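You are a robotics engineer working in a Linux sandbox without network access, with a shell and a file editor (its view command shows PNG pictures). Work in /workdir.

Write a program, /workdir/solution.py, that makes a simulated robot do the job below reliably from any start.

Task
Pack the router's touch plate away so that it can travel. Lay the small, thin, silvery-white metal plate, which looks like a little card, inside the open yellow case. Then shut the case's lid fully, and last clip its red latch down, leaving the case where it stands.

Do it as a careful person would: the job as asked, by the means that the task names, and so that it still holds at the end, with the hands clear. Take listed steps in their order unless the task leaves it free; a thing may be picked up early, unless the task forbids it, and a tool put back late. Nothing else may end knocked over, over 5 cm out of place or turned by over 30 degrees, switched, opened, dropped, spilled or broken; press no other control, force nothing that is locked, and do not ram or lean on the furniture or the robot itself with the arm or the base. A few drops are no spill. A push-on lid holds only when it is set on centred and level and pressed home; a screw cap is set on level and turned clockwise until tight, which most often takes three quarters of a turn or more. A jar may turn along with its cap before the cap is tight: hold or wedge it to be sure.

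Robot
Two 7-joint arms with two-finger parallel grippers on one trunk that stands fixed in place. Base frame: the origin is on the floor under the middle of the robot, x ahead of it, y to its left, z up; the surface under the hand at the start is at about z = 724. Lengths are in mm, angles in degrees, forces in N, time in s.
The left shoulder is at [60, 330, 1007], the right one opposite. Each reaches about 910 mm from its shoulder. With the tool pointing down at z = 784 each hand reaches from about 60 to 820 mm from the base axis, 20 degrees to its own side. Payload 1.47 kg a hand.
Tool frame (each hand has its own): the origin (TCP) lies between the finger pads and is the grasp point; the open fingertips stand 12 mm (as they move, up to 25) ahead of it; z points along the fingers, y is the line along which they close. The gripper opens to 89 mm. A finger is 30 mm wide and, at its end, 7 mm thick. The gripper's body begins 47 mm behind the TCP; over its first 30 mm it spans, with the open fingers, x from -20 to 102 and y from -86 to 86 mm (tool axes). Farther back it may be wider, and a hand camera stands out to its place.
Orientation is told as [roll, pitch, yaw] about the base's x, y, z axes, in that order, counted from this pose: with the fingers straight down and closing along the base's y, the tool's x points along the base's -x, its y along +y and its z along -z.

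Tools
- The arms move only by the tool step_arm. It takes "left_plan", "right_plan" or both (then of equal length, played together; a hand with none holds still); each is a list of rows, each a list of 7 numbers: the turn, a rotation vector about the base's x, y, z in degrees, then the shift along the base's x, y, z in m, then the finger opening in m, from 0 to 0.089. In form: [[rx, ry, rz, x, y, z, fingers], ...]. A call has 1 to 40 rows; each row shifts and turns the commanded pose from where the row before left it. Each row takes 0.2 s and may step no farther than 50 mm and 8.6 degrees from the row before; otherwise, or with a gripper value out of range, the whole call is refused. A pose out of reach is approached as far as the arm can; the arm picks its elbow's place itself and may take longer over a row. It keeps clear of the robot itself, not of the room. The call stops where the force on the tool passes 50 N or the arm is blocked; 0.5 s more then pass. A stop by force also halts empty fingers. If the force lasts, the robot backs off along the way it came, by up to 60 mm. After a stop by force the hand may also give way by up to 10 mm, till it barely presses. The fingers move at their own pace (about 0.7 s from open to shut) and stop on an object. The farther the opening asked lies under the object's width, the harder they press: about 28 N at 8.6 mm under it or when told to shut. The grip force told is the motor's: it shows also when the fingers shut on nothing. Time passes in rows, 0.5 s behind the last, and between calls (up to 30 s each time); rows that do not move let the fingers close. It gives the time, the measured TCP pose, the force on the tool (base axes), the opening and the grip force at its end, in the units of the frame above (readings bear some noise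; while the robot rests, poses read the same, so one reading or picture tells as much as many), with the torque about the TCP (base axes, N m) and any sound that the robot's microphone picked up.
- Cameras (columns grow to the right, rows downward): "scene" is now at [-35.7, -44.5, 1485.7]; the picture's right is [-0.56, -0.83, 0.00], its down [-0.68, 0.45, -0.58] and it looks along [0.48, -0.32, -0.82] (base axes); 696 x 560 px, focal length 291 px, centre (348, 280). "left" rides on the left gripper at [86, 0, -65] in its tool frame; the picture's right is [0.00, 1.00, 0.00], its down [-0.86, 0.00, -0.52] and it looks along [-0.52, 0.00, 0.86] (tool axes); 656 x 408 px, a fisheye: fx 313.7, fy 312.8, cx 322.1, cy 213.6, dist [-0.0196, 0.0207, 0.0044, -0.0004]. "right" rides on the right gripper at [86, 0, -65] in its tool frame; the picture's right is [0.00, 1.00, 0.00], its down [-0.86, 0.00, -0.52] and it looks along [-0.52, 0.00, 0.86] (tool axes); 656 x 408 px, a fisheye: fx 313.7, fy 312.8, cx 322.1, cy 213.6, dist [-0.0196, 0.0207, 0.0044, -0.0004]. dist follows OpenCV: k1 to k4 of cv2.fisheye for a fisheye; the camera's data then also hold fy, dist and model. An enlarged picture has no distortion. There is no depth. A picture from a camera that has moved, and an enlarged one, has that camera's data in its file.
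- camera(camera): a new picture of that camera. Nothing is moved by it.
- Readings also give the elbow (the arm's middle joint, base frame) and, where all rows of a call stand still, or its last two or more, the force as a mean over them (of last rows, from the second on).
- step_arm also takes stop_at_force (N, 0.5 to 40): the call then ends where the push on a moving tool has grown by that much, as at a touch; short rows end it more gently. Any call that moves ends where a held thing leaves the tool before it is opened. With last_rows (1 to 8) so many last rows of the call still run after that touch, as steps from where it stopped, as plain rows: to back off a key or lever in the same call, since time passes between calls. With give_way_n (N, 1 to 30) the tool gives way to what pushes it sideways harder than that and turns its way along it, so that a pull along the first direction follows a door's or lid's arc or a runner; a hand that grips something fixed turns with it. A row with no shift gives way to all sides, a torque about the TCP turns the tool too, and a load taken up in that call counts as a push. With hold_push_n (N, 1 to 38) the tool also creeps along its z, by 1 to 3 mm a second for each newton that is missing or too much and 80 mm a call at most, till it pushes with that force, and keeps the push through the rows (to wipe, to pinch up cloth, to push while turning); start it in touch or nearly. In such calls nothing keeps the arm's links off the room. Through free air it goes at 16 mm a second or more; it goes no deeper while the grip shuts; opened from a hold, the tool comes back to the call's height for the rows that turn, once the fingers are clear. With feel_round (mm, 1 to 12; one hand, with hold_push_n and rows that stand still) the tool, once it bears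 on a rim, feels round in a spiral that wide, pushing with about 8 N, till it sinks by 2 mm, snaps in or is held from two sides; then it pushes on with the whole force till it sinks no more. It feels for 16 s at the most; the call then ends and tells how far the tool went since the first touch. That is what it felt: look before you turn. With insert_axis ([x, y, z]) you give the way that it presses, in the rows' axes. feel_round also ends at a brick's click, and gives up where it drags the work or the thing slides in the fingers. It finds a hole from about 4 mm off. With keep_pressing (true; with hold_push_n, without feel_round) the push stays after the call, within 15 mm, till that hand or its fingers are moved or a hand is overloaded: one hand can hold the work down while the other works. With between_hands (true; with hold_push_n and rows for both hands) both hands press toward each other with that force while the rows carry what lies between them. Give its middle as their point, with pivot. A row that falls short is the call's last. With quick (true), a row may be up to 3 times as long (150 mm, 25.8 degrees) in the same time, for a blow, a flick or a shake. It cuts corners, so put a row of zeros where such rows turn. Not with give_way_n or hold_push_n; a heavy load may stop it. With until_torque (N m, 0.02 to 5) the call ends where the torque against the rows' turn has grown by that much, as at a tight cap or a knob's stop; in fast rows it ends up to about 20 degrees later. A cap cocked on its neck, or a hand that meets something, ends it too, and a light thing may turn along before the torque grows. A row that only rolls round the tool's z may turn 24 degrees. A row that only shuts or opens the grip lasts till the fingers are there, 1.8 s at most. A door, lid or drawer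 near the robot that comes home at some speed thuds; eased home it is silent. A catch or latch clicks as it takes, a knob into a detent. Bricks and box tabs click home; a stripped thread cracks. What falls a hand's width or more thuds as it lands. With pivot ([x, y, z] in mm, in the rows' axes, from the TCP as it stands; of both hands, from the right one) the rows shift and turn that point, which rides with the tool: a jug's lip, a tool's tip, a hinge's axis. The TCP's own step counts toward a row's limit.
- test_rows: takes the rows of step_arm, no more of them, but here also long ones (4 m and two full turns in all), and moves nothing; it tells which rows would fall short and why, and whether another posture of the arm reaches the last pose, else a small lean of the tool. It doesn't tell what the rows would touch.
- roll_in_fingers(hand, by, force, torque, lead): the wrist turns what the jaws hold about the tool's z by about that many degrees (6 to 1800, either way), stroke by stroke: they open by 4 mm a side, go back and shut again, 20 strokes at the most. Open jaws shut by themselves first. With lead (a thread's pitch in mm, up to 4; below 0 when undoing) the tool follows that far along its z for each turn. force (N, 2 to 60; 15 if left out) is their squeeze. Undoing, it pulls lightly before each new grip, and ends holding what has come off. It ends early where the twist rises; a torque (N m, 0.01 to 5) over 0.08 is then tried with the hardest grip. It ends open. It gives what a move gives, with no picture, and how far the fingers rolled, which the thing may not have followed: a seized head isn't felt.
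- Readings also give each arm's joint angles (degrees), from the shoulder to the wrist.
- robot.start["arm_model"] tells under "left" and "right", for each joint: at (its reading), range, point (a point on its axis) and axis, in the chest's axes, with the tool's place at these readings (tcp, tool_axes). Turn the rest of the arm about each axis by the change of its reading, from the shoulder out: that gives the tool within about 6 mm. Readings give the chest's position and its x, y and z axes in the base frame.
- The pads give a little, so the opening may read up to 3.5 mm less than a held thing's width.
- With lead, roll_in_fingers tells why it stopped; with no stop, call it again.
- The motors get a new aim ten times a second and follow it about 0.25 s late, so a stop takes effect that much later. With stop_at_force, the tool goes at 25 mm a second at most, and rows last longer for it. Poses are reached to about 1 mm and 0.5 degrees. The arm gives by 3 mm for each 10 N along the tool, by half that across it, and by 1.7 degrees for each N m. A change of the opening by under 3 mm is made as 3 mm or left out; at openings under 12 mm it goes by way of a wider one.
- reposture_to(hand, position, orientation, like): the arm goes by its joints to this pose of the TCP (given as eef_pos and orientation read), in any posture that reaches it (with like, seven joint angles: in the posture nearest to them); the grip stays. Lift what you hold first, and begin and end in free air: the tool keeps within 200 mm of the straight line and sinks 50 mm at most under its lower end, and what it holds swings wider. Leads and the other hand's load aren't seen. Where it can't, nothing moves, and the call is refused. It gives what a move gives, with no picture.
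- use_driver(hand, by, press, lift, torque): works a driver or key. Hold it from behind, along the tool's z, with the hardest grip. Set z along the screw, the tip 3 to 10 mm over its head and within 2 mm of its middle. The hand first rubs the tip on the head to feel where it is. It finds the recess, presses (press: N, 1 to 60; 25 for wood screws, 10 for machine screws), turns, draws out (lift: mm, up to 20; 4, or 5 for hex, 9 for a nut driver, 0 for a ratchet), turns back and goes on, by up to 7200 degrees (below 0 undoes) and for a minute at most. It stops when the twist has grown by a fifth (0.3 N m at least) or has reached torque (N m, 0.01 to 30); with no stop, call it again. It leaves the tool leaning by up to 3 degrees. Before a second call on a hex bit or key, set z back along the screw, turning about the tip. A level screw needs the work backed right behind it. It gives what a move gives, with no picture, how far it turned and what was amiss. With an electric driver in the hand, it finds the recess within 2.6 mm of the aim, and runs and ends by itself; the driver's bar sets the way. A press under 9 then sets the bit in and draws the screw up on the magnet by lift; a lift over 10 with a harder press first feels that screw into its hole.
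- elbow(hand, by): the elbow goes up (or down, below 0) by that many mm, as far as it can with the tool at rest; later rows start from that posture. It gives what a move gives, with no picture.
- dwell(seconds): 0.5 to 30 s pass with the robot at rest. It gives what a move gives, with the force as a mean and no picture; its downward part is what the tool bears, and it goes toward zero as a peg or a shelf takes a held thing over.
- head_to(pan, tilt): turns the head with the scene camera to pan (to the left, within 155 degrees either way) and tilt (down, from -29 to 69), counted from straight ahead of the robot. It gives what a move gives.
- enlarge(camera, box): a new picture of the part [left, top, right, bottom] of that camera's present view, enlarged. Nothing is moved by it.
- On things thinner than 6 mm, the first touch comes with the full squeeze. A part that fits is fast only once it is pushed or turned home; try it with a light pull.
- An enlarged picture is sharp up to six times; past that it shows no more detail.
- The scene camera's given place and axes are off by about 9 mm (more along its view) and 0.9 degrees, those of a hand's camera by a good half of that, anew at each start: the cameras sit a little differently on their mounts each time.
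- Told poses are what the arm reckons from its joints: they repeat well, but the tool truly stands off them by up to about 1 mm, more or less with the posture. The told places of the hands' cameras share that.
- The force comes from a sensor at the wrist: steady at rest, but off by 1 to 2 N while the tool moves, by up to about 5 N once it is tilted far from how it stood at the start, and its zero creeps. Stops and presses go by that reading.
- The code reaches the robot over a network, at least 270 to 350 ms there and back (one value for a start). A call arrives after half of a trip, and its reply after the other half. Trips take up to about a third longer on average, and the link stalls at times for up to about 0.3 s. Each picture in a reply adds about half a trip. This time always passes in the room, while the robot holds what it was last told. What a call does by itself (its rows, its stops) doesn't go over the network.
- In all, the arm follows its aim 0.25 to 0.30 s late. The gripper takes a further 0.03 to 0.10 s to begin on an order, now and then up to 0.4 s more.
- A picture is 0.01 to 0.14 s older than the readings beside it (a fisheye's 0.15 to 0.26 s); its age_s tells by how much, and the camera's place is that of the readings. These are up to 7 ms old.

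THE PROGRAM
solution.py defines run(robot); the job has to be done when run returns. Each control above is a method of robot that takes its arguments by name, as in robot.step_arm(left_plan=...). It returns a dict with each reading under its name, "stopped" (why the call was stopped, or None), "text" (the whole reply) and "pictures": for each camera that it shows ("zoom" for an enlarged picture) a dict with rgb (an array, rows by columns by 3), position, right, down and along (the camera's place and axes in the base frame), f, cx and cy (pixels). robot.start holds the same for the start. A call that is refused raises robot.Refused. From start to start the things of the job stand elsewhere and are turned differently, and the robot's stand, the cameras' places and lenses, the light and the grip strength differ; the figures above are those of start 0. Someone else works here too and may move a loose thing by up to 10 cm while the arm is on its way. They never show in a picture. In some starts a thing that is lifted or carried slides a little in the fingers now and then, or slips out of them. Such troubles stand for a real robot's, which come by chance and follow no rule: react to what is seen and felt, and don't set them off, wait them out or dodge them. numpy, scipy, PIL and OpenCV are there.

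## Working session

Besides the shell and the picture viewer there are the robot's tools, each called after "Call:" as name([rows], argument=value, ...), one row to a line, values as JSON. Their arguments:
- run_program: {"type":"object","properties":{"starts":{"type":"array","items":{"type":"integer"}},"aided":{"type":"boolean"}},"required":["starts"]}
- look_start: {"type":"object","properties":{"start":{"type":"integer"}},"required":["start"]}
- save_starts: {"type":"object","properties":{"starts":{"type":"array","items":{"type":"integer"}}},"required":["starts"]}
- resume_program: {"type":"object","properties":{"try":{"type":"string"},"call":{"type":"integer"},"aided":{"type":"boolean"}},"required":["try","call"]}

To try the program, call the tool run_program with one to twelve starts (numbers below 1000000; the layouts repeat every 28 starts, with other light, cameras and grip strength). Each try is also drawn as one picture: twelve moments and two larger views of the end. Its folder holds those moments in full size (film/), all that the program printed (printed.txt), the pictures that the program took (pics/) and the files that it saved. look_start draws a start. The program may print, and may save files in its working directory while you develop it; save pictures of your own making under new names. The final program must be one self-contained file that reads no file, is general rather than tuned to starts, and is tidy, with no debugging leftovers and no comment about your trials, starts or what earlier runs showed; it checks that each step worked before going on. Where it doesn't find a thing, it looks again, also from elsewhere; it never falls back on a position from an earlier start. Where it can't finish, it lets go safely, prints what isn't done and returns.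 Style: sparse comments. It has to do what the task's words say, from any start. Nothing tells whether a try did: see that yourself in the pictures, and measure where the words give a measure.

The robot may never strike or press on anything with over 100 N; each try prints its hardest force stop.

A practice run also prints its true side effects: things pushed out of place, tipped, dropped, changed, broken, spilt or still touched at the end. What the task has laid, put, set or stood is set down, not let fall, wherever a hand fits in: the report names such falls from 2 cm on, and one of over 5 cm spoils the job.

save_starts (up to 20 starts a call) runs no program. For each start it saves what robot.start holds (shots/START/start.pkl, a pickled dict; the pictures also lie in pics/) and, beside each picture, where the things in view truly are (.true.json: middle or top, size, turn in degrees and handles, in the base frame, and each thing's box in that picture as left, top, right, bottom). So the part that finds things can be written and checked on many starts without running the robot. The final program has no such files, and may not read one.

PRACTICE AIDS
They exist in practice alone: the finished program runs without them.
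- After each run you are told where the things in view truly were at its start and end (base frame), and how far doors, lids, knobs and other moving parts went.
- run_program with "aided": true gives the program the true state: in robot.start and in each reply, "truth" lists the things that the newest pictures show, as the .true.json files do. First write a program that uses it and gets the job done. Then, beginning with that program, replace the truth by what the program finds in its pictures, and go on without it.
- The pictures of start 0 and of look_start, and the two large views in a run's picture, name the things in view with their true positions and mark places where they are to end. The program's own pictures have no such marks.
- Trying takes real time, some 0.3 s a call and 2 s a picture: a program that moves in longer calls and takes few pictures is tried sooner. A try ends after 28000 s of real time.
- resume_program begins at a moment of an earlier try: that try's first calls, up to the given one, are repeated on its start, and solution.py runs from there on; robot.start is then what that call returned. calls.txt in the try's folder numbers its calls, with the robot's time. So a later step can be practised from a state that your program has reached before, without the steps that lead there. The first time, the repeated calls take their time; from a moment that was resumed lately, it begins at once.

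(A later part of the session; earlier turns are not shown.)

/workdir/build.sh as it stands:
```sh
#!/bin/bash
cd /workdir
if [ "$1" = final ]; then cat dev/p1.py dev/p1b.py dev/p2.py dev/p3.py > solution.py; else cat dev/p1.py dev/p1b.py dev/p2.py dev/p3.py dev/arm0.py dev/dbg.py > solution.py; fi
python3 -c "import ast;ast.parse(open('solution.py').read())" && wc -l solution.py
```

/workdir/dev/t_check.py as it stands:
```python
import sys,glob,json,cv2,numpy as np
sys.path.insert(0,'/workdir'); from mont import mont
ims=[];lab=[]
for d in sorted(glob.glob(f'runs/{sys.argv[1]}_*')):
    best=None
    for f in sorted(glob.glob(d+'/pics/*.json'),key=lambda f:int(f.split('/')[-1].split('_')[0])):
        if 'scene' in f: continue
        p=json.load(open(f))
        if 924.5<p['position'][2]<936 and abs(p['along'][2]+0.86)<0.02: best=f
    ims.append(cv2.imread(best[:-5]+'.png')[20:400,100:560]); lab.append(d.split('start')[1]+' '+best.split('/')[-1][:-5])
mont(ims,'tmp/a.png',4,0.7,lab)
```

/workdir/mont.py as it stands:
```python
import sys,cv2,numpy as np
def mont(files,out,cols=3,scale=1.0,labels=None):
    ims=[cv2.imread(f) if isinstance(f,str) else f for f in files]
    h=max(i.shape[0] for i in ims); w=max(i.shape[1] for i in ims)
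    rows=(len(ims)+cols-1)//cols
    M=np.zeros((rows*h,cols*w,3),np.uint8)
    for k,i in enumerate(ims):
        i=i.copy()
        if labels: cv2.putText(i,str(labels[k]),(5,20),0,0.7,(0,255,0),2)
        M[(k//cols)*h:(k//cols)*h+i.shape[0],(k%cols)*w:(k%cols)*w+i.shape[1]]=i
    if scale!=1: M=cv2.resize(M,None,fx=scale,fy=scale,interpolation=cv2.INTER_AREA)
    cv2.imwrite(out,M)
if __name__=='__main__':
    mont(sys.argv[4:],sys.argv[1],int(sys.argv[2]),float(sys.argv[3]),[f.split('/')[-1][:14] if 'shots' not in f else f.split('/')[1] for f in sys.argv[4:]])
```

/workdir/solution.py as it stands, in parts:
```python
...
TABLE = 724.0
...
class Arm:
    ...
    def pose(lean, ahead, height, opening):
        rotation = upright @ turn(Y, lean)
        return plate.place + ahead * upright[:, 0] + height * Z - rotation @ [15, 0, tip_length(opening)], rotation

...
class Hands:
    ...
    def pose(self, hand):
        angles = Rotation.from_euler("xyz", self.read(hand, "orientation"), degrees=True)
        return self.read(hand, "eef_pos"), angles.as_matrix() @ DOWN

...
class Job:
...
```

```bash
cd /workdir && cmp solution.py tmp/final_v3.py && echo same && python3 dev/t_check.py 039
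```

```text
same
```

View /workdir/tmp/a.png

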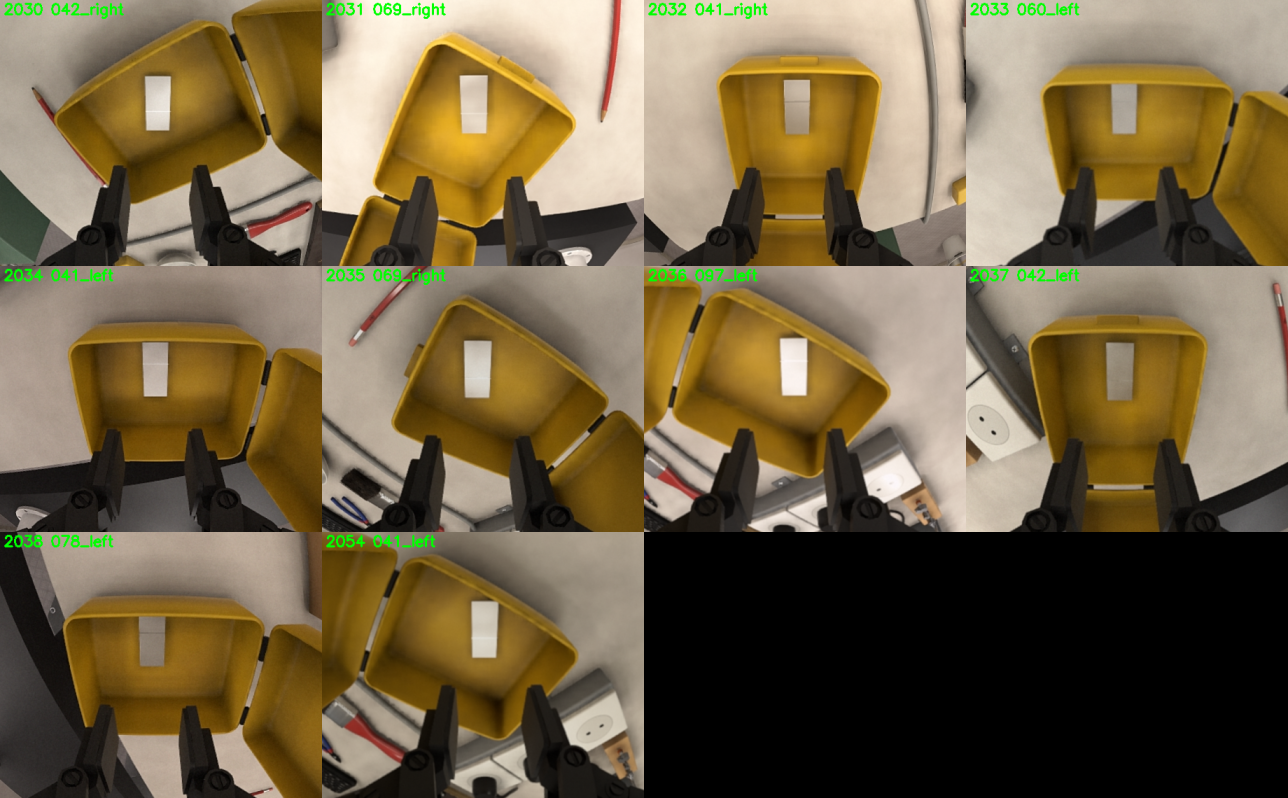

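Call:
run_program(starts=[2039,2040,2041,2042,2043,2044,2045,2046,2047])

```text
start 2039: the program ran to its end; ended at 581 s after 211 calls; force stops 0; side effects: touch plate was dropped, not set down; aluminium touch plate was let fall 5 cm into its place; picture: runs/040_start2039/film.png
truly, at the start (base frame, mm): aluminium touch plate middle [342.0, 47.0, 725.0], turned -88.0 degrees; yellow case top [592.0, -70.0, 728.0], turned -75.0 degrees; tool case lid middle [558.0, 54.0, 853.0], turned to 105.0 degrees (shut 0.0, open 105.0); red case latch middle [557.0, 60.0, 956.0], turned to 80.0 degrees (shut 0.0, open 80.0); blast gate middle [497.0, -460.0, 1152.0], slid to 0.0 (shut 0.0, open 68.0)
truly, at the end (base frame, mm): tool case lid middle [591.0, -91.0, 820.0], turned to -0.0 degrees (shut 0.0, open 105.0); red case latch middle [616.0, -170.0, 778.0], turned to -0.0 degrees (shut 0.0, open 80.0); blast gate middle [497.0, -460.0, 1152.0], slid to 0.0 (shut 0.0, open 68.0); extractor switch middle [338.0, -345.0, 665.0], slid to -0.0 (shut 0.0, open 30.0)
truly, parts that move: tool case lid turns from 0 (shut) to 105 (open) degrees: 105 at the start, -0 to 105 on the way, -0 at the end; red case latch turns from 0 (shut) to 80 (open) degrees: 80 at the start, -0 to 80 on the way, -0 at the end; blast gate slides from 0 (shut) to 68 (open) mm: 0 at the start, 0 to 0 on the way, 0 at the end; extractor switch slides from 0 (shut) to 30 (open) mm: -0 at the start, -0 to -0 on the way, -0 at the end; pliers handle turns from -14 (shut) to 8 (open) degrees: 0 at the start, 0 to 0 on the way, 0 at the end
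stow_plate: what was held has slipped from the fingers
stow_plate: the fingers missed the plate
Done: plate in the case, lid shut, latch clipped.

start 2040: the program ran to its end; ended at 291 s after 118 calls; force stops 0; side effects: none; picture: runs/040_start2040/film.png
truly, at the start (base frame, mm): aluminium touch plate middle [242.0, 3.0, 725.0], turned 55.0 degrees; yellow case top [586.0, -133.0, 728.0], turned 108.0 degrees; tool case lid middle [626.0, -255.0, 853.0], turned to 105.0 degrees (shut 0.0, open 105.0); red case latch middle [629.0, -262.0, 956.0], turned to 80.0 degrees (shut 0.0, open 80.0); pencil middle [471.0, -266.0, 728.0], turned 180.0 degrees
truly, at the end (base frame, mm): tool case lid middle [585.0, -131.0, 820.0], turned to -0.0 degrees (shut 0.0, open 105.0); red case latch middle [559.0, -52.0, 778.0], turned to 0.0 degrees (shut 0.0, open 80.0); Z minus button middle [520.0, 500.0, 782.0], slid to -0.0 (shut 0.0, open 3.0); Probe button middle [520.0, 458.0, 782.0], slid to -0.0 (shut 0.0, open 3.0); Reset button middle [520.0, 422.0, 782.0], slid to -0.0 (shut 0.0, open 3.0); Y minus button middle [520.0, 565.0, 782.0], slid to -0.0 (shut 0.0, open 3.0); extractor switch middle [288.0, -595.0, 665.0], slid to -0.0 (shut 0.0, open 30.0); Park button middle [548.0, 458.0, 782.0], slid to -0.0 (shut 0.0, open 3.0); program dial middle [536.0, 374.0, 788.0], turned to 0.0 degrees (shut 0.0, open 180.0); X plus button middle [548.0, 536.0, 782.0], slid to -0.0 (shut 0.0, open 3.0); Hold button middle [548.0, 422.0, 782.0], slid to -0.0 (shut 0.0, open 3.0)
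truly, parts that move: tool case lid turns from 0 (shut) to 105 (open) degrees: 105 at the start, -0 to 105 on the way, -0 at the end; red case latch turns from 0 (shut) to 80 (open) degrees: 80 at the start, 0 to 80 on the way, 0 at the end; Z minus button slides from 0 (shut) to 3 (open) mm: -0 at the start, -0 to -0 on the way, -0 at the end; Probe button slides from 0 (shut) to 3 (open) mm: -0 at the start, -0 to -0 on the way, -0 at the end; Reset button slides from 0 (shut) to 3 (open) mm: -0 at the start, -0 to -0 on the way, -0 at the end; Y minus button slides from 0 (shut) to 3 (open) mm: -0 at the start, -0 to -0 on the way, -0 at the end; Park button slides from 0 (shut) to 3 (open) mm: -0 at the start, -0 to -0 on the way, -0 at the end; program dial turns from 0 (shut) to 180 (open) degrees: 0 at the start, 0 to 0 on the way, 0 at the end
Done: plate in the case, lid shut, latch clipped.

start 2041: the program ran to its end; ended at 357 s after 138 calls; force stops 0; side effects: none; picture: runs/040_start2041/film.png
truly, at the start (base frame, mm): aluminium touch plate middle [291.0, 210.0, 725.0], turned -77.0 degrees; yellow case top [372.0, -149.0, 728.0], turned 25.0 degrees; tool case lid middle [255.0, -202.0, 853.0], turned to 105.0 degrees (shut 0.0, open 105.0); red case latch middle [249.0, -205.0, 956.0], turned to 80.0 degrees (shut 0.0, open 80.0); orange-ringed surfacing router bit middle [495.0, 160.0, 755.0], turned 180.0 degrees; control box plug middle [600.0, 50.0, 774.0], turned -180.0 degrees; yellow tool case middle [375.0, -148.0, 755.0], turned 25.0 degrees; green-ringed dovetail router bit middle [495.0, 190.0, 757.0], turned 180.0 degrees; stick battery middle [565.0, 165.0, 770.0], turned -90.0 degrees; blue-ringed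 ball router bit middle [495.0, 220.0, 760.0], turned 180.0 degrees
truly, at the end (base frame, mm): tool case lid middle [377.0, -145.0, 820.0], turned to -0.0 degrees (shut 0.0, open 105.0); red case latch middle [454.0, -114.0, 778.0], turned to -0.0 degrees (shut 0.0, open 80.0); Z minus button middle [520.0, 500.0, 782.0], slid to -0.0 (shut 0.0, open 3.0); Probe button middle [520.0, 458.0, 782.0], slid to -0.0 (shut 0.0, open 3.0); Reset button middle [520.0, 422.0, 782.0], slid to -0.0 (shut 0.0, open 3.0); Y minus button middle [520.0, 565.0, 782.0], slid to -0.0 (shut 0.0, open 3.0); extractor switch middle [288.0, -595.0, 665.0], slid to -0.0 (shut 0.0, open 30.0); Park button middle [548.0, 458.0, 782.0], slid to -0.0 (shut 0.0, open 3.0); program dial middle [536.0, 374.0, 788.0], turned to 0.0 degrees (shut 0.0, open 180.0); X plus button middle [548.0, 536.0, 782.0], slid to -0.0 (shut 0.0, open 3.0); Hold button middle [548.0, 422.0, 782.0], slid to -0.0 (shut 0.0, open 3.0)
truly, parts that move: tool case lid turns from 0 (shut) to 105 (open) degrees: 105 at the start, -0 to 105 on the way, -0 at the end; red case latch turns from 0 (shut) to 80 (open) degrees: 80 at the start, -0 to 80 on the way, -0 at the end; Z minus button slides from 0 (shut) to 3 (open) mm: -0 at the start, -0 to -0 on the way, -0 at the end; Probe button slides from 0 (shut) to 3 (open) mm: -0 at the start, -0 to -0 on the way, -0 at the end; Reset button slides from 0 (shut) to 3 (open) mm: -0 at the start, -0 to -0 on the way, -0 at the end; Y minus button slides from 0 (shut) to 3 (open) mm: -0 at the start, -0 to -0 on the way, -0 at the end; Park button slides from 0 (shut) to 3 (open) mm: -0 at the start, -0 to -0 on the way, -0 at the end; program dial turns from 0 (shut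) to 180 (open) degrees: 0 at the start, 0 to 0 on the way, 0 at the end
stow_plate: the fingers missed the plate
Done: plate in the case, lid shut, latch clipped.

start 2042: the program ran to its end; ended at 430 s after 166 calls; force stops 0; side effects: none; picture: runs/040_start2042/film.png
truly, at the start (base frame, mm): aluminium touch plate middle [367.0, 103.0, 725.0], turned -74.0 degrees; yellow case top [535.0, -178.0, 728.0], turned 95.0 degrees; tool case lid middle [545.0, -306.0, 853.0], turned to 105.0 degrees (shut 0.0, open 105.0); red case latch middle [546.0, -313.0, 956.0], turned to 80.0 degrees (shut 0.0, open 80.0)
truly, at the end (base frame, mm): tool case lid middle [535.0, -178.0, 820.0], turned to -0.0 degrees (shut 0.0, open 105.0); red case latch middle [528.0, -96.0, 778.0], turned to -0.0 degrees (shut 0.0, open 80.0)
truly, parts that move: tool case lid turns from 0 (shut) to 105 (open) degrees: 105 at the start, -0 to 105 on the way, -0 at the end; red case latch turns from 0 (shut) to 80 (open) degrees: 80 at the start, -0 to 80 on the way, -0 at the end; program dial turns from 0 (shut) to 180 (open) degrees: 0 at the start, 0 to 0 on the way, 0 at the end; Reset button slides from 0 (shut) to 3 (open) mm: -0 at the start, -0 to -0 on the way, -0 at the end; Probe button slides from 0 (shut) to 3 (open) mm: -0 at the start, -0 to -0 on the way, -0 at the end; emergency stop slides from 0 (shut) to 8 (open) mm: 0 at the start, 0 to 0 on the way, 0 at the end; extractor switch slides from 0 (shut) to 30 (open) mm: -0 at the start, -0 to -0 on the way, -0 at the end; pliers handle turns from -14 (shut) to 8 (open) degrees: 0 at the start, 0 to 0 on the way, 0 at the end
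stow_plate: the plate has slipped from the fingers
Done: plate in the case, lid shut, latch clipped.

start 2043: the program ran to its end; ended at 421 s after 174 calls; force stops 0; side effects: none; picture: runs/040_start2043/film.png
truly, at the start (base frame, mm): aluminium touch plate middle [348.0, -108.0, 725.0], turned -96.0 degrees; yellow case top [467.0, -118.0, 728.0], turned 111.0 degrees; tool case lid middle [513.0, -238.0, 853.0], turned to 105.0 degrees (shut 0.0, open 105.0); red case latch middle [516.0, -244.0, 956.0], turned to 80.0 degrees (shut 0.0, open 80.0); control box plug middle [600.0, 50.0, 774.0], turned -180.0 degrees; yellow tool case middle [466.0, -115.0, 755.0], turned 111.0 degrees; orange-ringed surfacing router bit middle [495.0, 160.0, 755.0], turned 180.0 degrees
truly, at the end (base frame, mm): tool case lid middle [462.0, -114.0, 820.0], turned to -0.0 degrees (shut 0.0, open 105.0); red case latch middle [431.0, -37.0, 778.0], turned to 0.0 degrees (shut 0.0, open 80.0); blast gate middle [447.0, -710.0, 1152.0], slid to 0.0 (shut 0.0, open 68.0); Z minus button middle [520.0, 500.0, 782.0], slid to -0.0 (shut 0.0, open 3.0); Probe button middle [520.0, 458.0, 782.0], slid to -0.0 (shut 0.0, open 3.0); Reset button middle [520.0, 422.0, 782.0], slid to -0.0 (shut 0.0, open 3.0); extractor switch middle [288.0, -595.0, 665.0], slid to -0.0 (shut 0.0, open 30.0); Park button middle [548.0, 458.0, 782.0], slid to -0.0 (shut 0.0, open 3.0); program dial middle [536.0, 374.0, 788.0], turned to 0.0 degrees (shut 0.0, open 180.0); X plus button middle [548.0, 536.0, 782.0], slid to -0.0 (shut 0.0, open 3.0); Hold button middle [548.0, 422.0, 782.0], slid to -0.0 (shut 0.0, open 3.0)
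truly, parts that move: tool case lid turns from 0 (shut) to 105 (open) degrees: 105 at the start, -0 to 105 on the way, -0 at the end; red case latch turns from 0 (shut) to 80 (open) degrees: 80 at the start, 0 to 80 on the way, 0 at the end; Z minus button slides from 0 (shut) to 3 (open) mm: -0 at the start, -0 to -0 on the way, -0 at the end; Probe button slides from 0 (shut) to 3 (open) mm: -0 at the start, -0 to -0 on the way, -0 at the end; Reset button slides from 0 (shut) to 3 (open) mm: -0 at the start, -0 to -0 on the way, -0 at the end; Y minus button slides from 0 (shut) to 3 (open) mm: -0 at the start, -0 to -0 on the way, -0 at the end; Park button slides from 0 (shut) to 3 (open) mm: -0 at the start, -0 to -0 on the way, -0 at the end; program dial turns from 0 (shut) to 180 (open) degrees: 0 at the start, 0 to 0 on the way, 0 at the end
stow_plate: what was held has slipped from the fingers
Done: plate in the case, lid shut, latch clipped.

start 2044: the program ran to its end; ended at 842 s after 306 calls; force stops 0; side effects: none; picture: runs/040_start2044/film.png
truly, at the start (base frame, mm): aluminium touch plate middle [392.0, -34.0, 725.0], turned 38.0 degrees; yellow case top [394.0, -252.0, 728.0], turned 157.0 degrees; tool case lid middle [512.0, -302.0, 853.0], turned to 105.0 degrees (shut 0.0, open 105.0); red case latch middle [519.0, -304.0, 956.0], turned to 80.0 degrees (shut 0.0, open 80.0); pencil middle [510.0, -476.0, 728.0], turned 180.0 degrees
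truly, at the end (base frame, mm): tool case lid middle [391.0, -249.0, 820.0], turned to -0.0 degrees (shut 0.0, open 105.0); red case latch middle [313.0, -220.0, 778.0], turned to 0.0 degrees (shut 0.0, open 80.0); blast gate middle [447.0, -760.0, 1152.0], slid to 0.0 (shut 0.0, open 68.0); Z minus button middle [520.0, 450.0, 782.0], slid to -0.0 (shut 0.0, open 3.0); Probe button middle [520.0, 408.0, 782.0], slid to -0.0 (shut 0.0, open 3.0); Reset button middle [520.0, 372.0, 782.0], slid to -0.0 (shut 0.0, open 3.0); yellow tool case middle [388.0, -248.0, 755.0], turned 159.0 degrees; extractor switch middle [288.0, -645.0, 665.0], slid to -0.0 (shut 0.0, open 30.0); Park button middle [548.0, 408.0, 782.0], slid to -0.0 (shut 0.0, open 3.0)
truly, parts that move: tool case lid turns from 0 (shut) to 105 (open) degrees: 105 at the start, -0 to 105 on the way, -0 at the end; red case latch turns from 0 (shut) to 80 (open) degrees: 80 at the start, 0 to 80 on the way, 0 at the end; Y minus button slides from 0 (shut) to 3 (open) mm: -0 at the start, -0 to -0 on the way, -0 at the end; Z minus button slides from 0 (shut) to 3 (open) mm: -0 at the start, -0 to -0 on the way, -0 at the end; Probe button slides from 0 (shut) to 3 (open) mm: -0 at the start, -0 to -0 on the way, -0 at the end; Reset button slides from 0 (shut) to 3 (open) mm: -0 at the start, -0 to -0 on the way, -0 at the end; X plus button slides from 0 (shut) to 3 (open) mm: -0 at the start, -0 to -0 on the way, -0 at the end; X minus button slides from 0 (shut) to 3 (open) mm: -0 at the start, -0 to -0 on the way, -0 at the end
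stow_plate: what was held has slipped from the fingers
stow_plate: what was held has slipped from the fingers
stow_plate: what was held has slipped from the fingers
stow_plate: what was held has slipped from the fingers
Done: plate in the case, lid shut, latch clipped.

start 2045: the program ran to its end; ended at 273 s after 114 calls; force stops 0; side effects: none; picture: runs/040_start2045/film.png
truly, at the start (base frame, mm): aluminium touch plate middle [322.0, -146.0, 725.0], turned -107.0 degrees; yellow case top [399.0, -3.0, 728.0], turned -58.0 degrees; tool case lid middle [330.0, 105.0, 853.0], turned to 105.0 degrees (shut 0.0, open 105.0); red case latch middle [326.0, 111.0, 956.0], turned to 80.0 degrees (shut 0.0, open 80.0); orange-ringed surfacing router bit middle [495.0, 210.0, 755.0], turned 180.0 degrees; green-ringed dovetail router bit middle [495.0, 240.0, 757.0], turned 180.0 degrees; blue-ringed ball router bit middle [495.0, 270.0, 760.0], turned 180.0 degrees; stick battery middle [565.0, 215.0, 770.0], turned -90.0 degrees; yellow-ringed vee router bit middle [495.0, 300.0, 759.0], turned 180.0 degrees; yellow tool case middle [401.0, -6.0, 755.0], turned -58.0 degrees; control box plug middle [600.0, 100.0, 774.0], turned 180.0 degrees; red-ringed straight router bit middle [495.0, 330.0, 761.0], turned 180.0 degrees
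truly, at the end (base frame, mm): tool case lid middle [399.0, -3.0, 820.0], turned to -0.0 degrees (shut 0.0, open 105.0); red case latch middle [444.0, -73.0, 778.0], turned to -0.0 degrees (shut 0.0, open 80.0); extractor switch middle [288.0, -545.0, 665.0], slid to -0.0 (shut 0.0, open 30.0); Reset button middle [520.0, 472.0, 782.0], slid to -0.0 (shut 0.0, open 3.0); Probe button middle [520.0, 508.0, 782.0], slid to -0.0 (shut 0.0, open 3.0); Z minus button middle [520.0, 550.0, 782.0], slid to -0.0 (shut 0.0, open 3.0); program dial middle [536.0, 424.0, 788.0], turned to 0.0 degrees (shut 0.0, open 180.0); Y minus button middle [520.0, 615.0, 782.0], slid to -0.0 (shut 0.0, open 3.0); Hold button middle [548.0, 472.0, 782.0], slid to -0.0 (shut 0.0, open 3.0); Park button middle [548.0, 508.0, 782.0], slid to -0.0 (shut 0.0, open 3.0)
truly, parts that move: tool case lid turns from 0 (shut) to 105 (open) degrees: 105 at the start, -0 to 105 on the way, -0 at the end; red case latch turns from 0 (shut) to 80 (open) degrees: 80 at the start, -0 to 80 on the way, -0 at the end; Reset button slides from 0 (shut) to 3 (open) mm: -0 at the start, -0 to -0 on the way, -0 at the end; Probe button slides from 0 (shut) to 3 (open) mm: -0 at the start, -0 to -0 on the way, -0 at the end; Z minus button slides from 0 (shut) to 3 (open) mm: -0 at the start, -0 to -0 on the way, -0 at the end; program dial turns from 0 (shut) to 180 (open) degrees: 0 at the start, 0 to 0 on the way, 0 at the end; Y minus button slides from 0 (shut) to 3 (open) mm: -0 at the start, -0 to -0 on the way, -0 at the end; Hold button slides from 0 (shut) to 3 (open) mm: -0 at the start, -0 to -0 on the way, -0 at the end
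Done: plate in the case, lid shut, latch clipped.

start 2046: the program ran to its end; ended at 332 s after 134 calls; force stops 0; side effects: none; picture: runs/040_start2046/film.png
truly, at the start (base frame, mm): aluminium touch plate middle [355.0, 206.0, 725.0], turned 63.0 degrees; yellow case top [311.0, 42.0, 728.0], turned 122.0 degrees; tool case lid middle [379.0, -67.0, 853.0], turned to 105.0 degrees (shut 0.0, open 105.0); red case latch middle [383.0, -73.0, 956.0], turned to 80.0 degrees (shut 0.0, open 80.0); orange-ringed surfacing router bit middle [495.0, 160.0, 755.0], turned 180.0 degrees; green-ringed dovetail router bit middle [495.0, 190.0, 757.0], turned 180.0 degrees; blue-ringed ball router bit middle [495.0, 220.0, 760.0], turned 180.0 degrees; yellow-ringed vee router bit middle [495.0, 250.0, 759.0], turned 180.0 degrees; stick battery middle [565.0, 165.0, 770.0], turned -90.0 degrees; yellow tool case middle [309.0, 45.0, 755.0], turned 122.0 degrees; red-ringed straight router bit middle [495.0, 280.0, 761.0], turned 180.0 degrees
truly, at the end (base frame, mm): tool case lid middle [313.0, 42.0, 820.0], turned to -0.0 degrees (shut 0.0, open 105.0); red case latch middle [268.0, 111.0, 778.0], turned to -0.0 degrees (shut 0.0, open 80.0); Z minus button middle [520.0, 500.0, 782.0], slid to -0.0 (shut 0.0, open 3.0); Probe button middle [520.0, 458.0, 782.0], slid to -0.0 (shut 0.0, open 3.0); Reset button middle [520.0, 422.0, 782.0], slid to -0.0 (shut 0.0, open 3.0); Y minus button middle [520.0, 565.0, 782.0], slid to -0.0 (shut 0.0, open 3.0); extractor switch middle [288.0, -595.0, 665.0], slid to -0.0 (shut 0.0, open 30.0); Park button middle [548.0, 458.0, 782.0], slid to -0.0 (shut 0.0, open 3.0); program dial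 middle [536.0, 374.0, 788.0], turned to 0.0 degrees (shut 0.0, open 180.0); X plus button middle [548.0, 536.0, 782.0], slid to -0.0 (shut 0.0, open 3.0); Hold button middle [548.0, 422.0, 782.0], slid to -0.0 (shut 0.0, open 3.0)
truly, parts that move: tool case lid turns from 0 (shut) to 105 (open) degrees: 105 at the start, -0 to 105 on the way, -0 at the end; red case latch turns from 0 (shut) to 80 (open) degrees: 80 at the start, -0 to 80 on the way, -0 at the end; Z minus button slides from 0 (shut) to 3 (open) mm: -0 at the start, -0 to -0 on the way, -0 at the end; Probe button slides from 0 (shut) to 3 (open) mm: -0 at the start, -0 to -0 on the way, -0 at the end; Reset button slides from 0 (shut) to 3 (open) mm: -0 at the start, -0 to -0 on the way, -0 at the end; Y minus button slides from 0 (shut) to 3 (open) mm: -0 at the start, -0 to -0 on the way, -0 at the end; Park button slides from 0 (shut) to 3 (open) mm: -0 at the start, -0 to -0 on the way, -0 at the end; program dial turns from 0 (shut) to 180 (open) degrees: 0 at the start, 0 to 0 on the way, 0 at the end
stow_plate: the fingers missed the plate
Done: plate in the case, lid shut, latch clipped.

start 2047: the program ran to its end; ended at 401 s after 156 calls; force stops 0; side effects: none; picture: runs/040_start2047/film.png
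truly, at the start (base frame, mm): aluminium touch plate middle [365.0, 84.0, 725.0], turned 102.0 degrees; yellow case top [620.0, -92.0, 728.0], turned -119.0 degrees; tool case lid middle [681.0, 20.0, 853.0], turned to 105.0 degrees (shut 0.0, open 105.0); red case latch middle [685.0, 27.0, 956.0], turned to 80.0 degrees (shut 0.0, open 80.0); orange-ringed surfacing router bit middle [495.0, 210.0, 755.0], turned 180.0 degrees; green-ringed dovetail router bit middle [495.0, 240.0, 757.0], turned 180.0 degrees; blue-ringed ball router bit middle [495.0, 270.0, 760.0], turned 180.0 degrees; yellow-ringed vee router bit middle [495.0, 300.0, 759.0], turned 180.0 degrees; stick battery middle [565.0, 215.0, 770.0], turned -90.0 degrees
truly, at the end (base frame, mm): tool case lid middle [618.0, -95.0, 820.0], turned to -0.0 degrees (shut 0.0, open 105.0); red case latch middle [580.0, -168.0, 778.0], turned to -0.0 degrees (shut 0.0, open 80.0); extractor switch middle [288.0, -545.0, 665.0], slid to -0.0 (shut 0.0, open 30.0); Reset button middle [520.0, 472.0, 782.0], slid to -0.0 (shut 0.0, open 3.0); Probe button middle [520.0, 508.0, 782.0], slid to -0.0 (shut 0.0, open 3.0); Z minus button middle [520.0, 550.0, 782.0], slid to -0.0 (shut 0.0, open 3.0); program dial middle [536.0, 424.0, 788.0], turned to 0.0 degrees (shut 0.0, open 180.0); Y minus button middle [520.0, 615.0, 782.0], slid to -0.0 (shut 0.0, open 3.0); Hold button middle [548.0, 472.0, 782.0], slid to -0.0 (shut 0.0, open 3.0); Park button middle [548.0, 508.0, 782.0], slid to -0.0 (shut 0.0, open 3.0)
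truly, parts that move: tool case lid turns from 0 (shut) to 105 (open) degrees: 105 at the start, -0 to 105 on the way, -0 at the end; red case latch turns from 0 (shut) to 80 (open) degrees: 80 at the start, -0 to 80 on the way, -0 at the end; Reset button slides from 0 (shut) to 3 (open) mm: -0 at the start, -0 to -0 on the way, -0 at the end; Probe button slides from 0 (shut) to 3 (open) mm: -0 at the start, -0 to -0 on the way, -0 at the end; Z minus button slides from 0 (shut) to 3 (open) mm: -0 at the start, -0 to -0 on the way, -0 at the end; program dial turns from 0 (shut) to 180 (open) degrees: 0 at the start, 0 to 0 on the way, 0 at the end; Y minus button slides from 0 (shut) to 3 (open) mm: -0 at the start, -0 to -0 on the way, -0 at the end; Hold button slides from 0 (shut) to 3 (open) mm: -0 at the start, -0 to -0 on the way, -0 at the end
stow_plate: what was held has slipped from the fingers
Done: plate in the case, lid shut, latch clipped.
```

```bash
cd /workdir && python3 - <<'E'
import cv2,glob,json,numpy as np
from mont import mont
d='runs/040_start2039/pics/'
num=lambda f:int(f.split('/')[-1].split('_')[0])
ims=[];lab=[]
for f in sorted(glob.glob(d+'*.json'),key=num):
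    if 'scene' in f: continue
    p=json.load(open(f))
    if p['position'][2]<1100:
        ims.append(cv2.imread(f[:-5]+'.png')); lab.append(f"{f.split('/')[-1][:-5]} {np.round(p['position']).astype(int).tolist()}")
print(len(ims))
mont(ims[:20],'tmp/a.png',4,0.62,lab[:20])
E
cat runs/040_start2039/calls.txt | awk '{printf "%s:%s:%s ", $1,$2,substr($4,1,4)}'
```

```text
17
1:7.5:repo 2:12.7:repo 3:13.1:came 4:13.7:came 5:14.3:came 6:43.9:repo 7:44.2:test 8:47.8:step 9:48.1:came 10:48.7:came 11:49.3:came 12:56.4:step 13:56.8:came 14:57.4:came 15:58.0:came 16:64.0:step 17:65.4:step 18:68.3:step 19:71.4:step 20:73.6:test 21:76.1:step 22:77.4:step 23:77.8:came 24:78.4:came 25:78.9:came 26:85.1:step 27:86.6:step 28:88.7:step 29:94.0:step 30:96.8:repo 31:98.6:step 32:99.0:came 33:99.5:came 34:100.1:came 35:118.8:repo 36:122.3:step 37:122.7:came 38:123.3:came 39:123.8:came 40:128.6:step 41:132.4:step 42:135.0:repo 43:148.5:repo 44:148.9:test 45:154.2:step 46:154.6:came 47:155.2:came 48:155.8:came 49:164.0:step 50:164.3:came 51:164.9:came 52:165.4:came 53:172.3:step 54:173.7:step 55:176.8:step 56:180.4:step 57:181.9:step 58:185.3:step 59:187.4:step 60:192.9:step 61:195.6:repo 62:197.3:step 63:197.7:came 64:198.3:came 65:198.8:came 66:216.1:repo 67:219.6:step 68:219.9:came 69:220.5:came 70:221.1:came 71:224.7:step 72:228.6:step 73:231.2:repo 74:243.7:repo 75:244.0:test 76:248.9:step 77:249.3:came 78:249.9:came 79:250.4:came 80:257.6:step 81:258.0:came 82:258.5:came 83:259.1:came 84:265.0:step 85:266.1:step 86:269.0:step 87:274.5:step 88:276.5:step 89:282.0:step 90:284.5:repo 91:286.4:step 92:286.8:came 93:287.3:came 94:287.9:came 95:304.2:repo 96:307.5:step 97:307.9:came 98:308.5:came 99:309.0:came 100:312.9:step 101:316.8:step 102:319.4:repo 103:331.1:repo 104:331.4:test 105:336.4:step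 106:336.7:came 107:337.4:came 108:337.9:came 109:346.0:step 110:346.4:came 111:346.9:came 112:347.5:came 113:354.7:step 114:356.0:step 115:359.0:step 116:362.0:step 117:362.4:came 118:364.6:test 119:365.9:step 120:367.0:step 121:367.4:came 122:367.9:came 123:368.5:came 124:375.8:step 125:377.1:step 126:380.0:step 127:381.6:step 128:384.1:step 129:384.4:came 130:385.0:came 131:385.6:came 132:390.1:step 133:394.6:step 134:397.7:repo 135:399.4:step 136:399.8:came 137:400.3:came 138:400.9:came 139:406.7:repo 140:407.1:test 141:410.8:step 142:411.2:came 143:411.7:came 144:412.3:came 145:419.7:step 146:423.6:step 147:428.1:step 148:429.6:step 149:431.7:step 150:435.6:step 151:438.1:repo 152:439.8:step 153:440.1:came 154:440.7:came 155:441.2:came 156:448.6:repo 157:449.0:test 158:453.3:step 159:453.7:came 160:454.3:came 161:454.8:came 162:460.9:step 163:464.8:step 164:472.7:step 165:474.6:step 166:476.7:step 167:480.8:step 168:485.6:repo 169:487.3:step 170:487.7:came 171:488.3:came 172:488.8:came 173:492.5:came 174:493.2:came 175:493.7:came 176:505.2:repo 177:505.6:test 178:509.9:step 179:510.2:came 180:510.8:came 181:511.3:came 182:519.3:step 183:521.8:repo 184:522.1:test 185:526.1:step 186:526.4:came 187:527.0:came 188:527.5:came 189:534.4:step 190:539.3:step 191:540.6:step 192:542.0:step 193:543.3:step 194:544.6:step 195:545.9:step 196:547.2:step 197:548.5:step 198:549.9:step 199:551.2:step 200:552.5:step 201:553.9:step 202:555.1:step 203:558.2:step 204:560.2:step 205:564.9:step 206:567.1:repo 207:569.0:step 208:571.3:step 209:575.9:step 210:578.4:repo 211:580.3:step 
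```

View /workdir/tmp/a.png

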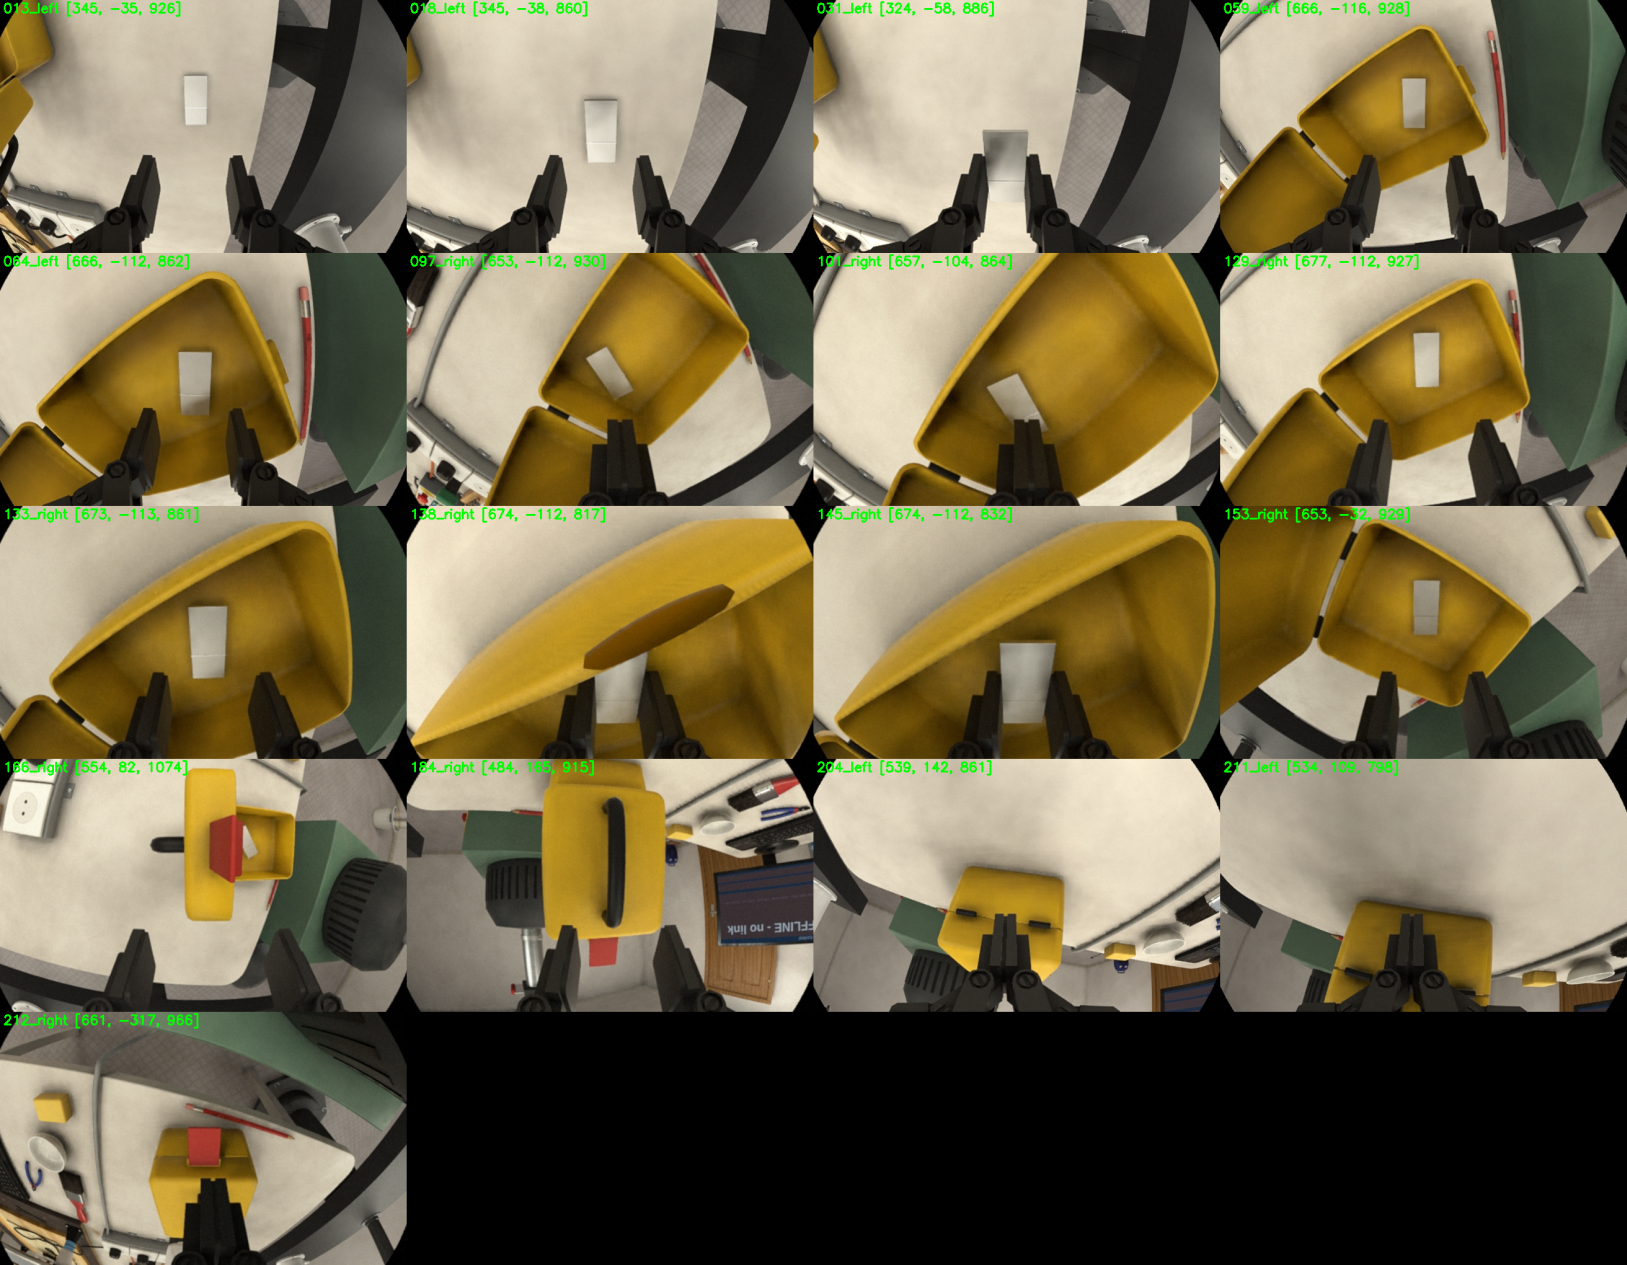

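```bash
cd /workdir && ./build.sh && cat >> solution.py <<'E'

_i0 = Job.__init__
def _init(s, robot):
    _i0(s, robot); s.tumbled = True; s.last_seen = [np.array([592., -100, TABLE])]
Job.__init__ = _init
Job.lifted = lambda s, pose: (pose[0] + 72 * Z, pose[1])
Job.shut_lid = Job.clip_latch = lambda s: True
E
```

```text
1254 solution.py
```

Call:
resume_program(try="040_start2039", call=31, aided=true)

```text
start 2039: the program ran to its end; ended at 427 s after 116 calls; force stops 0; side effects: touch plate was dropped, not set down; aluminium touch plate was let fall 5 cm into its place; picture: runs/041_start2039/film.png
truly, at the start (base frame, mm): aluminium touch plate middle [342.0, 47.0, 725.0], turned -88.0 degrees; yellow case top [592.0, -70.0, 728.0], turned -75.0 degrees; tool case lid middle [558.0, 54.0, 853.0], turned to 105.0 degrees (shut 0.0, open 105.0); red case latch middle [557.0, 60.0, 956.0], turned to 80.0 degrees (shut 0.0, open 80.0); blast gate middle [497.0, -460.0, 1152.0], slid to 0.0 (shut 0.0, open 68.0)
truly, at the end (base frame, mm): aluminium touch plate middle [599.0, -73.0, 729.0], turned 46.0 degrees; yellow case top [597.0, -69.0, 728.0], turned -74.0 degrees; tool case lid middle [562.0, 54.0, 853.0], turned to 105.0 degrees (shut 0.0, open 105.0); red case latch middle [560.0, 61.0, 956.0], turned to 80.0 degrees (shut 0.0, open 80.0); blast gate middle [497.0, -460.0, 1152.0], slid to 0.0 (shut 0.0, open 68.0); yellow-ringed vee router bit middle [545.0, 500.0, 759.0], turned 180.0 degrees; extractor switch middle [338.0, -345.0, 665.0], slid to -0.0 (shut 0.0, open 30.0)
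truly, parts that move: tool case lid turns from 0 (shut) to 105 (open) degrees: 105 at the start, 105 to 105 on the way, 105 at the end; red case latch turns from 0 (shut) to 80 (open) degrees: 80 at the start, 80 to 80 on the way, 80 at the end; blast gate slides from 0 (shut) to 68 (open) mm: 0 at the start, 0 to 0 on the way, 0 at the end; extractor switch slides from 0 (shut) to 30 (open) mm: -0 at the start, -0 to -0 on the way, -0 at the end; pliers handle turns from -14 (shut) to 8 (open) degrees: 0 at the start, 0 to 0 on the way, 0 at the end
t=409 step r p=[597.5, -74.9, 753.0] F=[0.9, 0.6, -0.3] w=36.0 J=[13, 41, 14, 97, -13, 43, -12]   | case [597.0, -69.0, 728.0] -74.0 tilt 0 lid 105.0 latch 80.0 plate [599.0, -73.0, 729.0] 46.0 0
   t=412 step r p=[597.3, -75.3, 865.1] F=[0.8, 0.3, -0.2] w=36.0 J=[12, 30, 16, 94, -9, 57, -14]   
 LOOK True [596.5 -69.5 285.5 105.4 724.3] sd [0.2 0.2 0.1 0.2] err [-0.5 -0.5 -0.5  0.4] 2.0s
 PLATES [(0.37, [598.0, -74.0], 44), (0.06, [686.5, -126.5], 68), (0.04, [490.0, -155.0], 88)] ([599.0, -73.0, 729.0], 46.0, 0)
   t=418 step r p=[597.6, -75.4, 935.4] F=[0.4, 0.2, -0.3] w=36.0 J=[12, 26, 17, 88, -8, 66, -16]   
   t=422 step r p=[258.8, -236.3, 1073.2] F=[0.7, 0.1, -0.3] w=36.0 J=[11, -52, 8, 139, 6, 93, -29]   
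   t=425 repo r p=[215.7, -485.9, 1073.3] F=[0.8, 0.3, -0.2] w=36.0 J=[-45, -51, 0, 139, 0, 92, 75]   
   t=427 step r p=[215.9, -485.6, 1073.4] F=[0.7, 0.4, -0.2] w=88.4 J=[-45, -51, 0, 139, 0, 92, 75]   
Done: plate in the case, lid shut, latch clipped.
real 704 cpu 130
.                                                                                                                                                                                                                                                                                                                                                                                                                                                                                                                                                                                                                                                                                                                                                                                                                                                                                                                                                                                                                                                                                                                                                                                                                                                                                                                                                                                                                                                                                                                                                            .
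```

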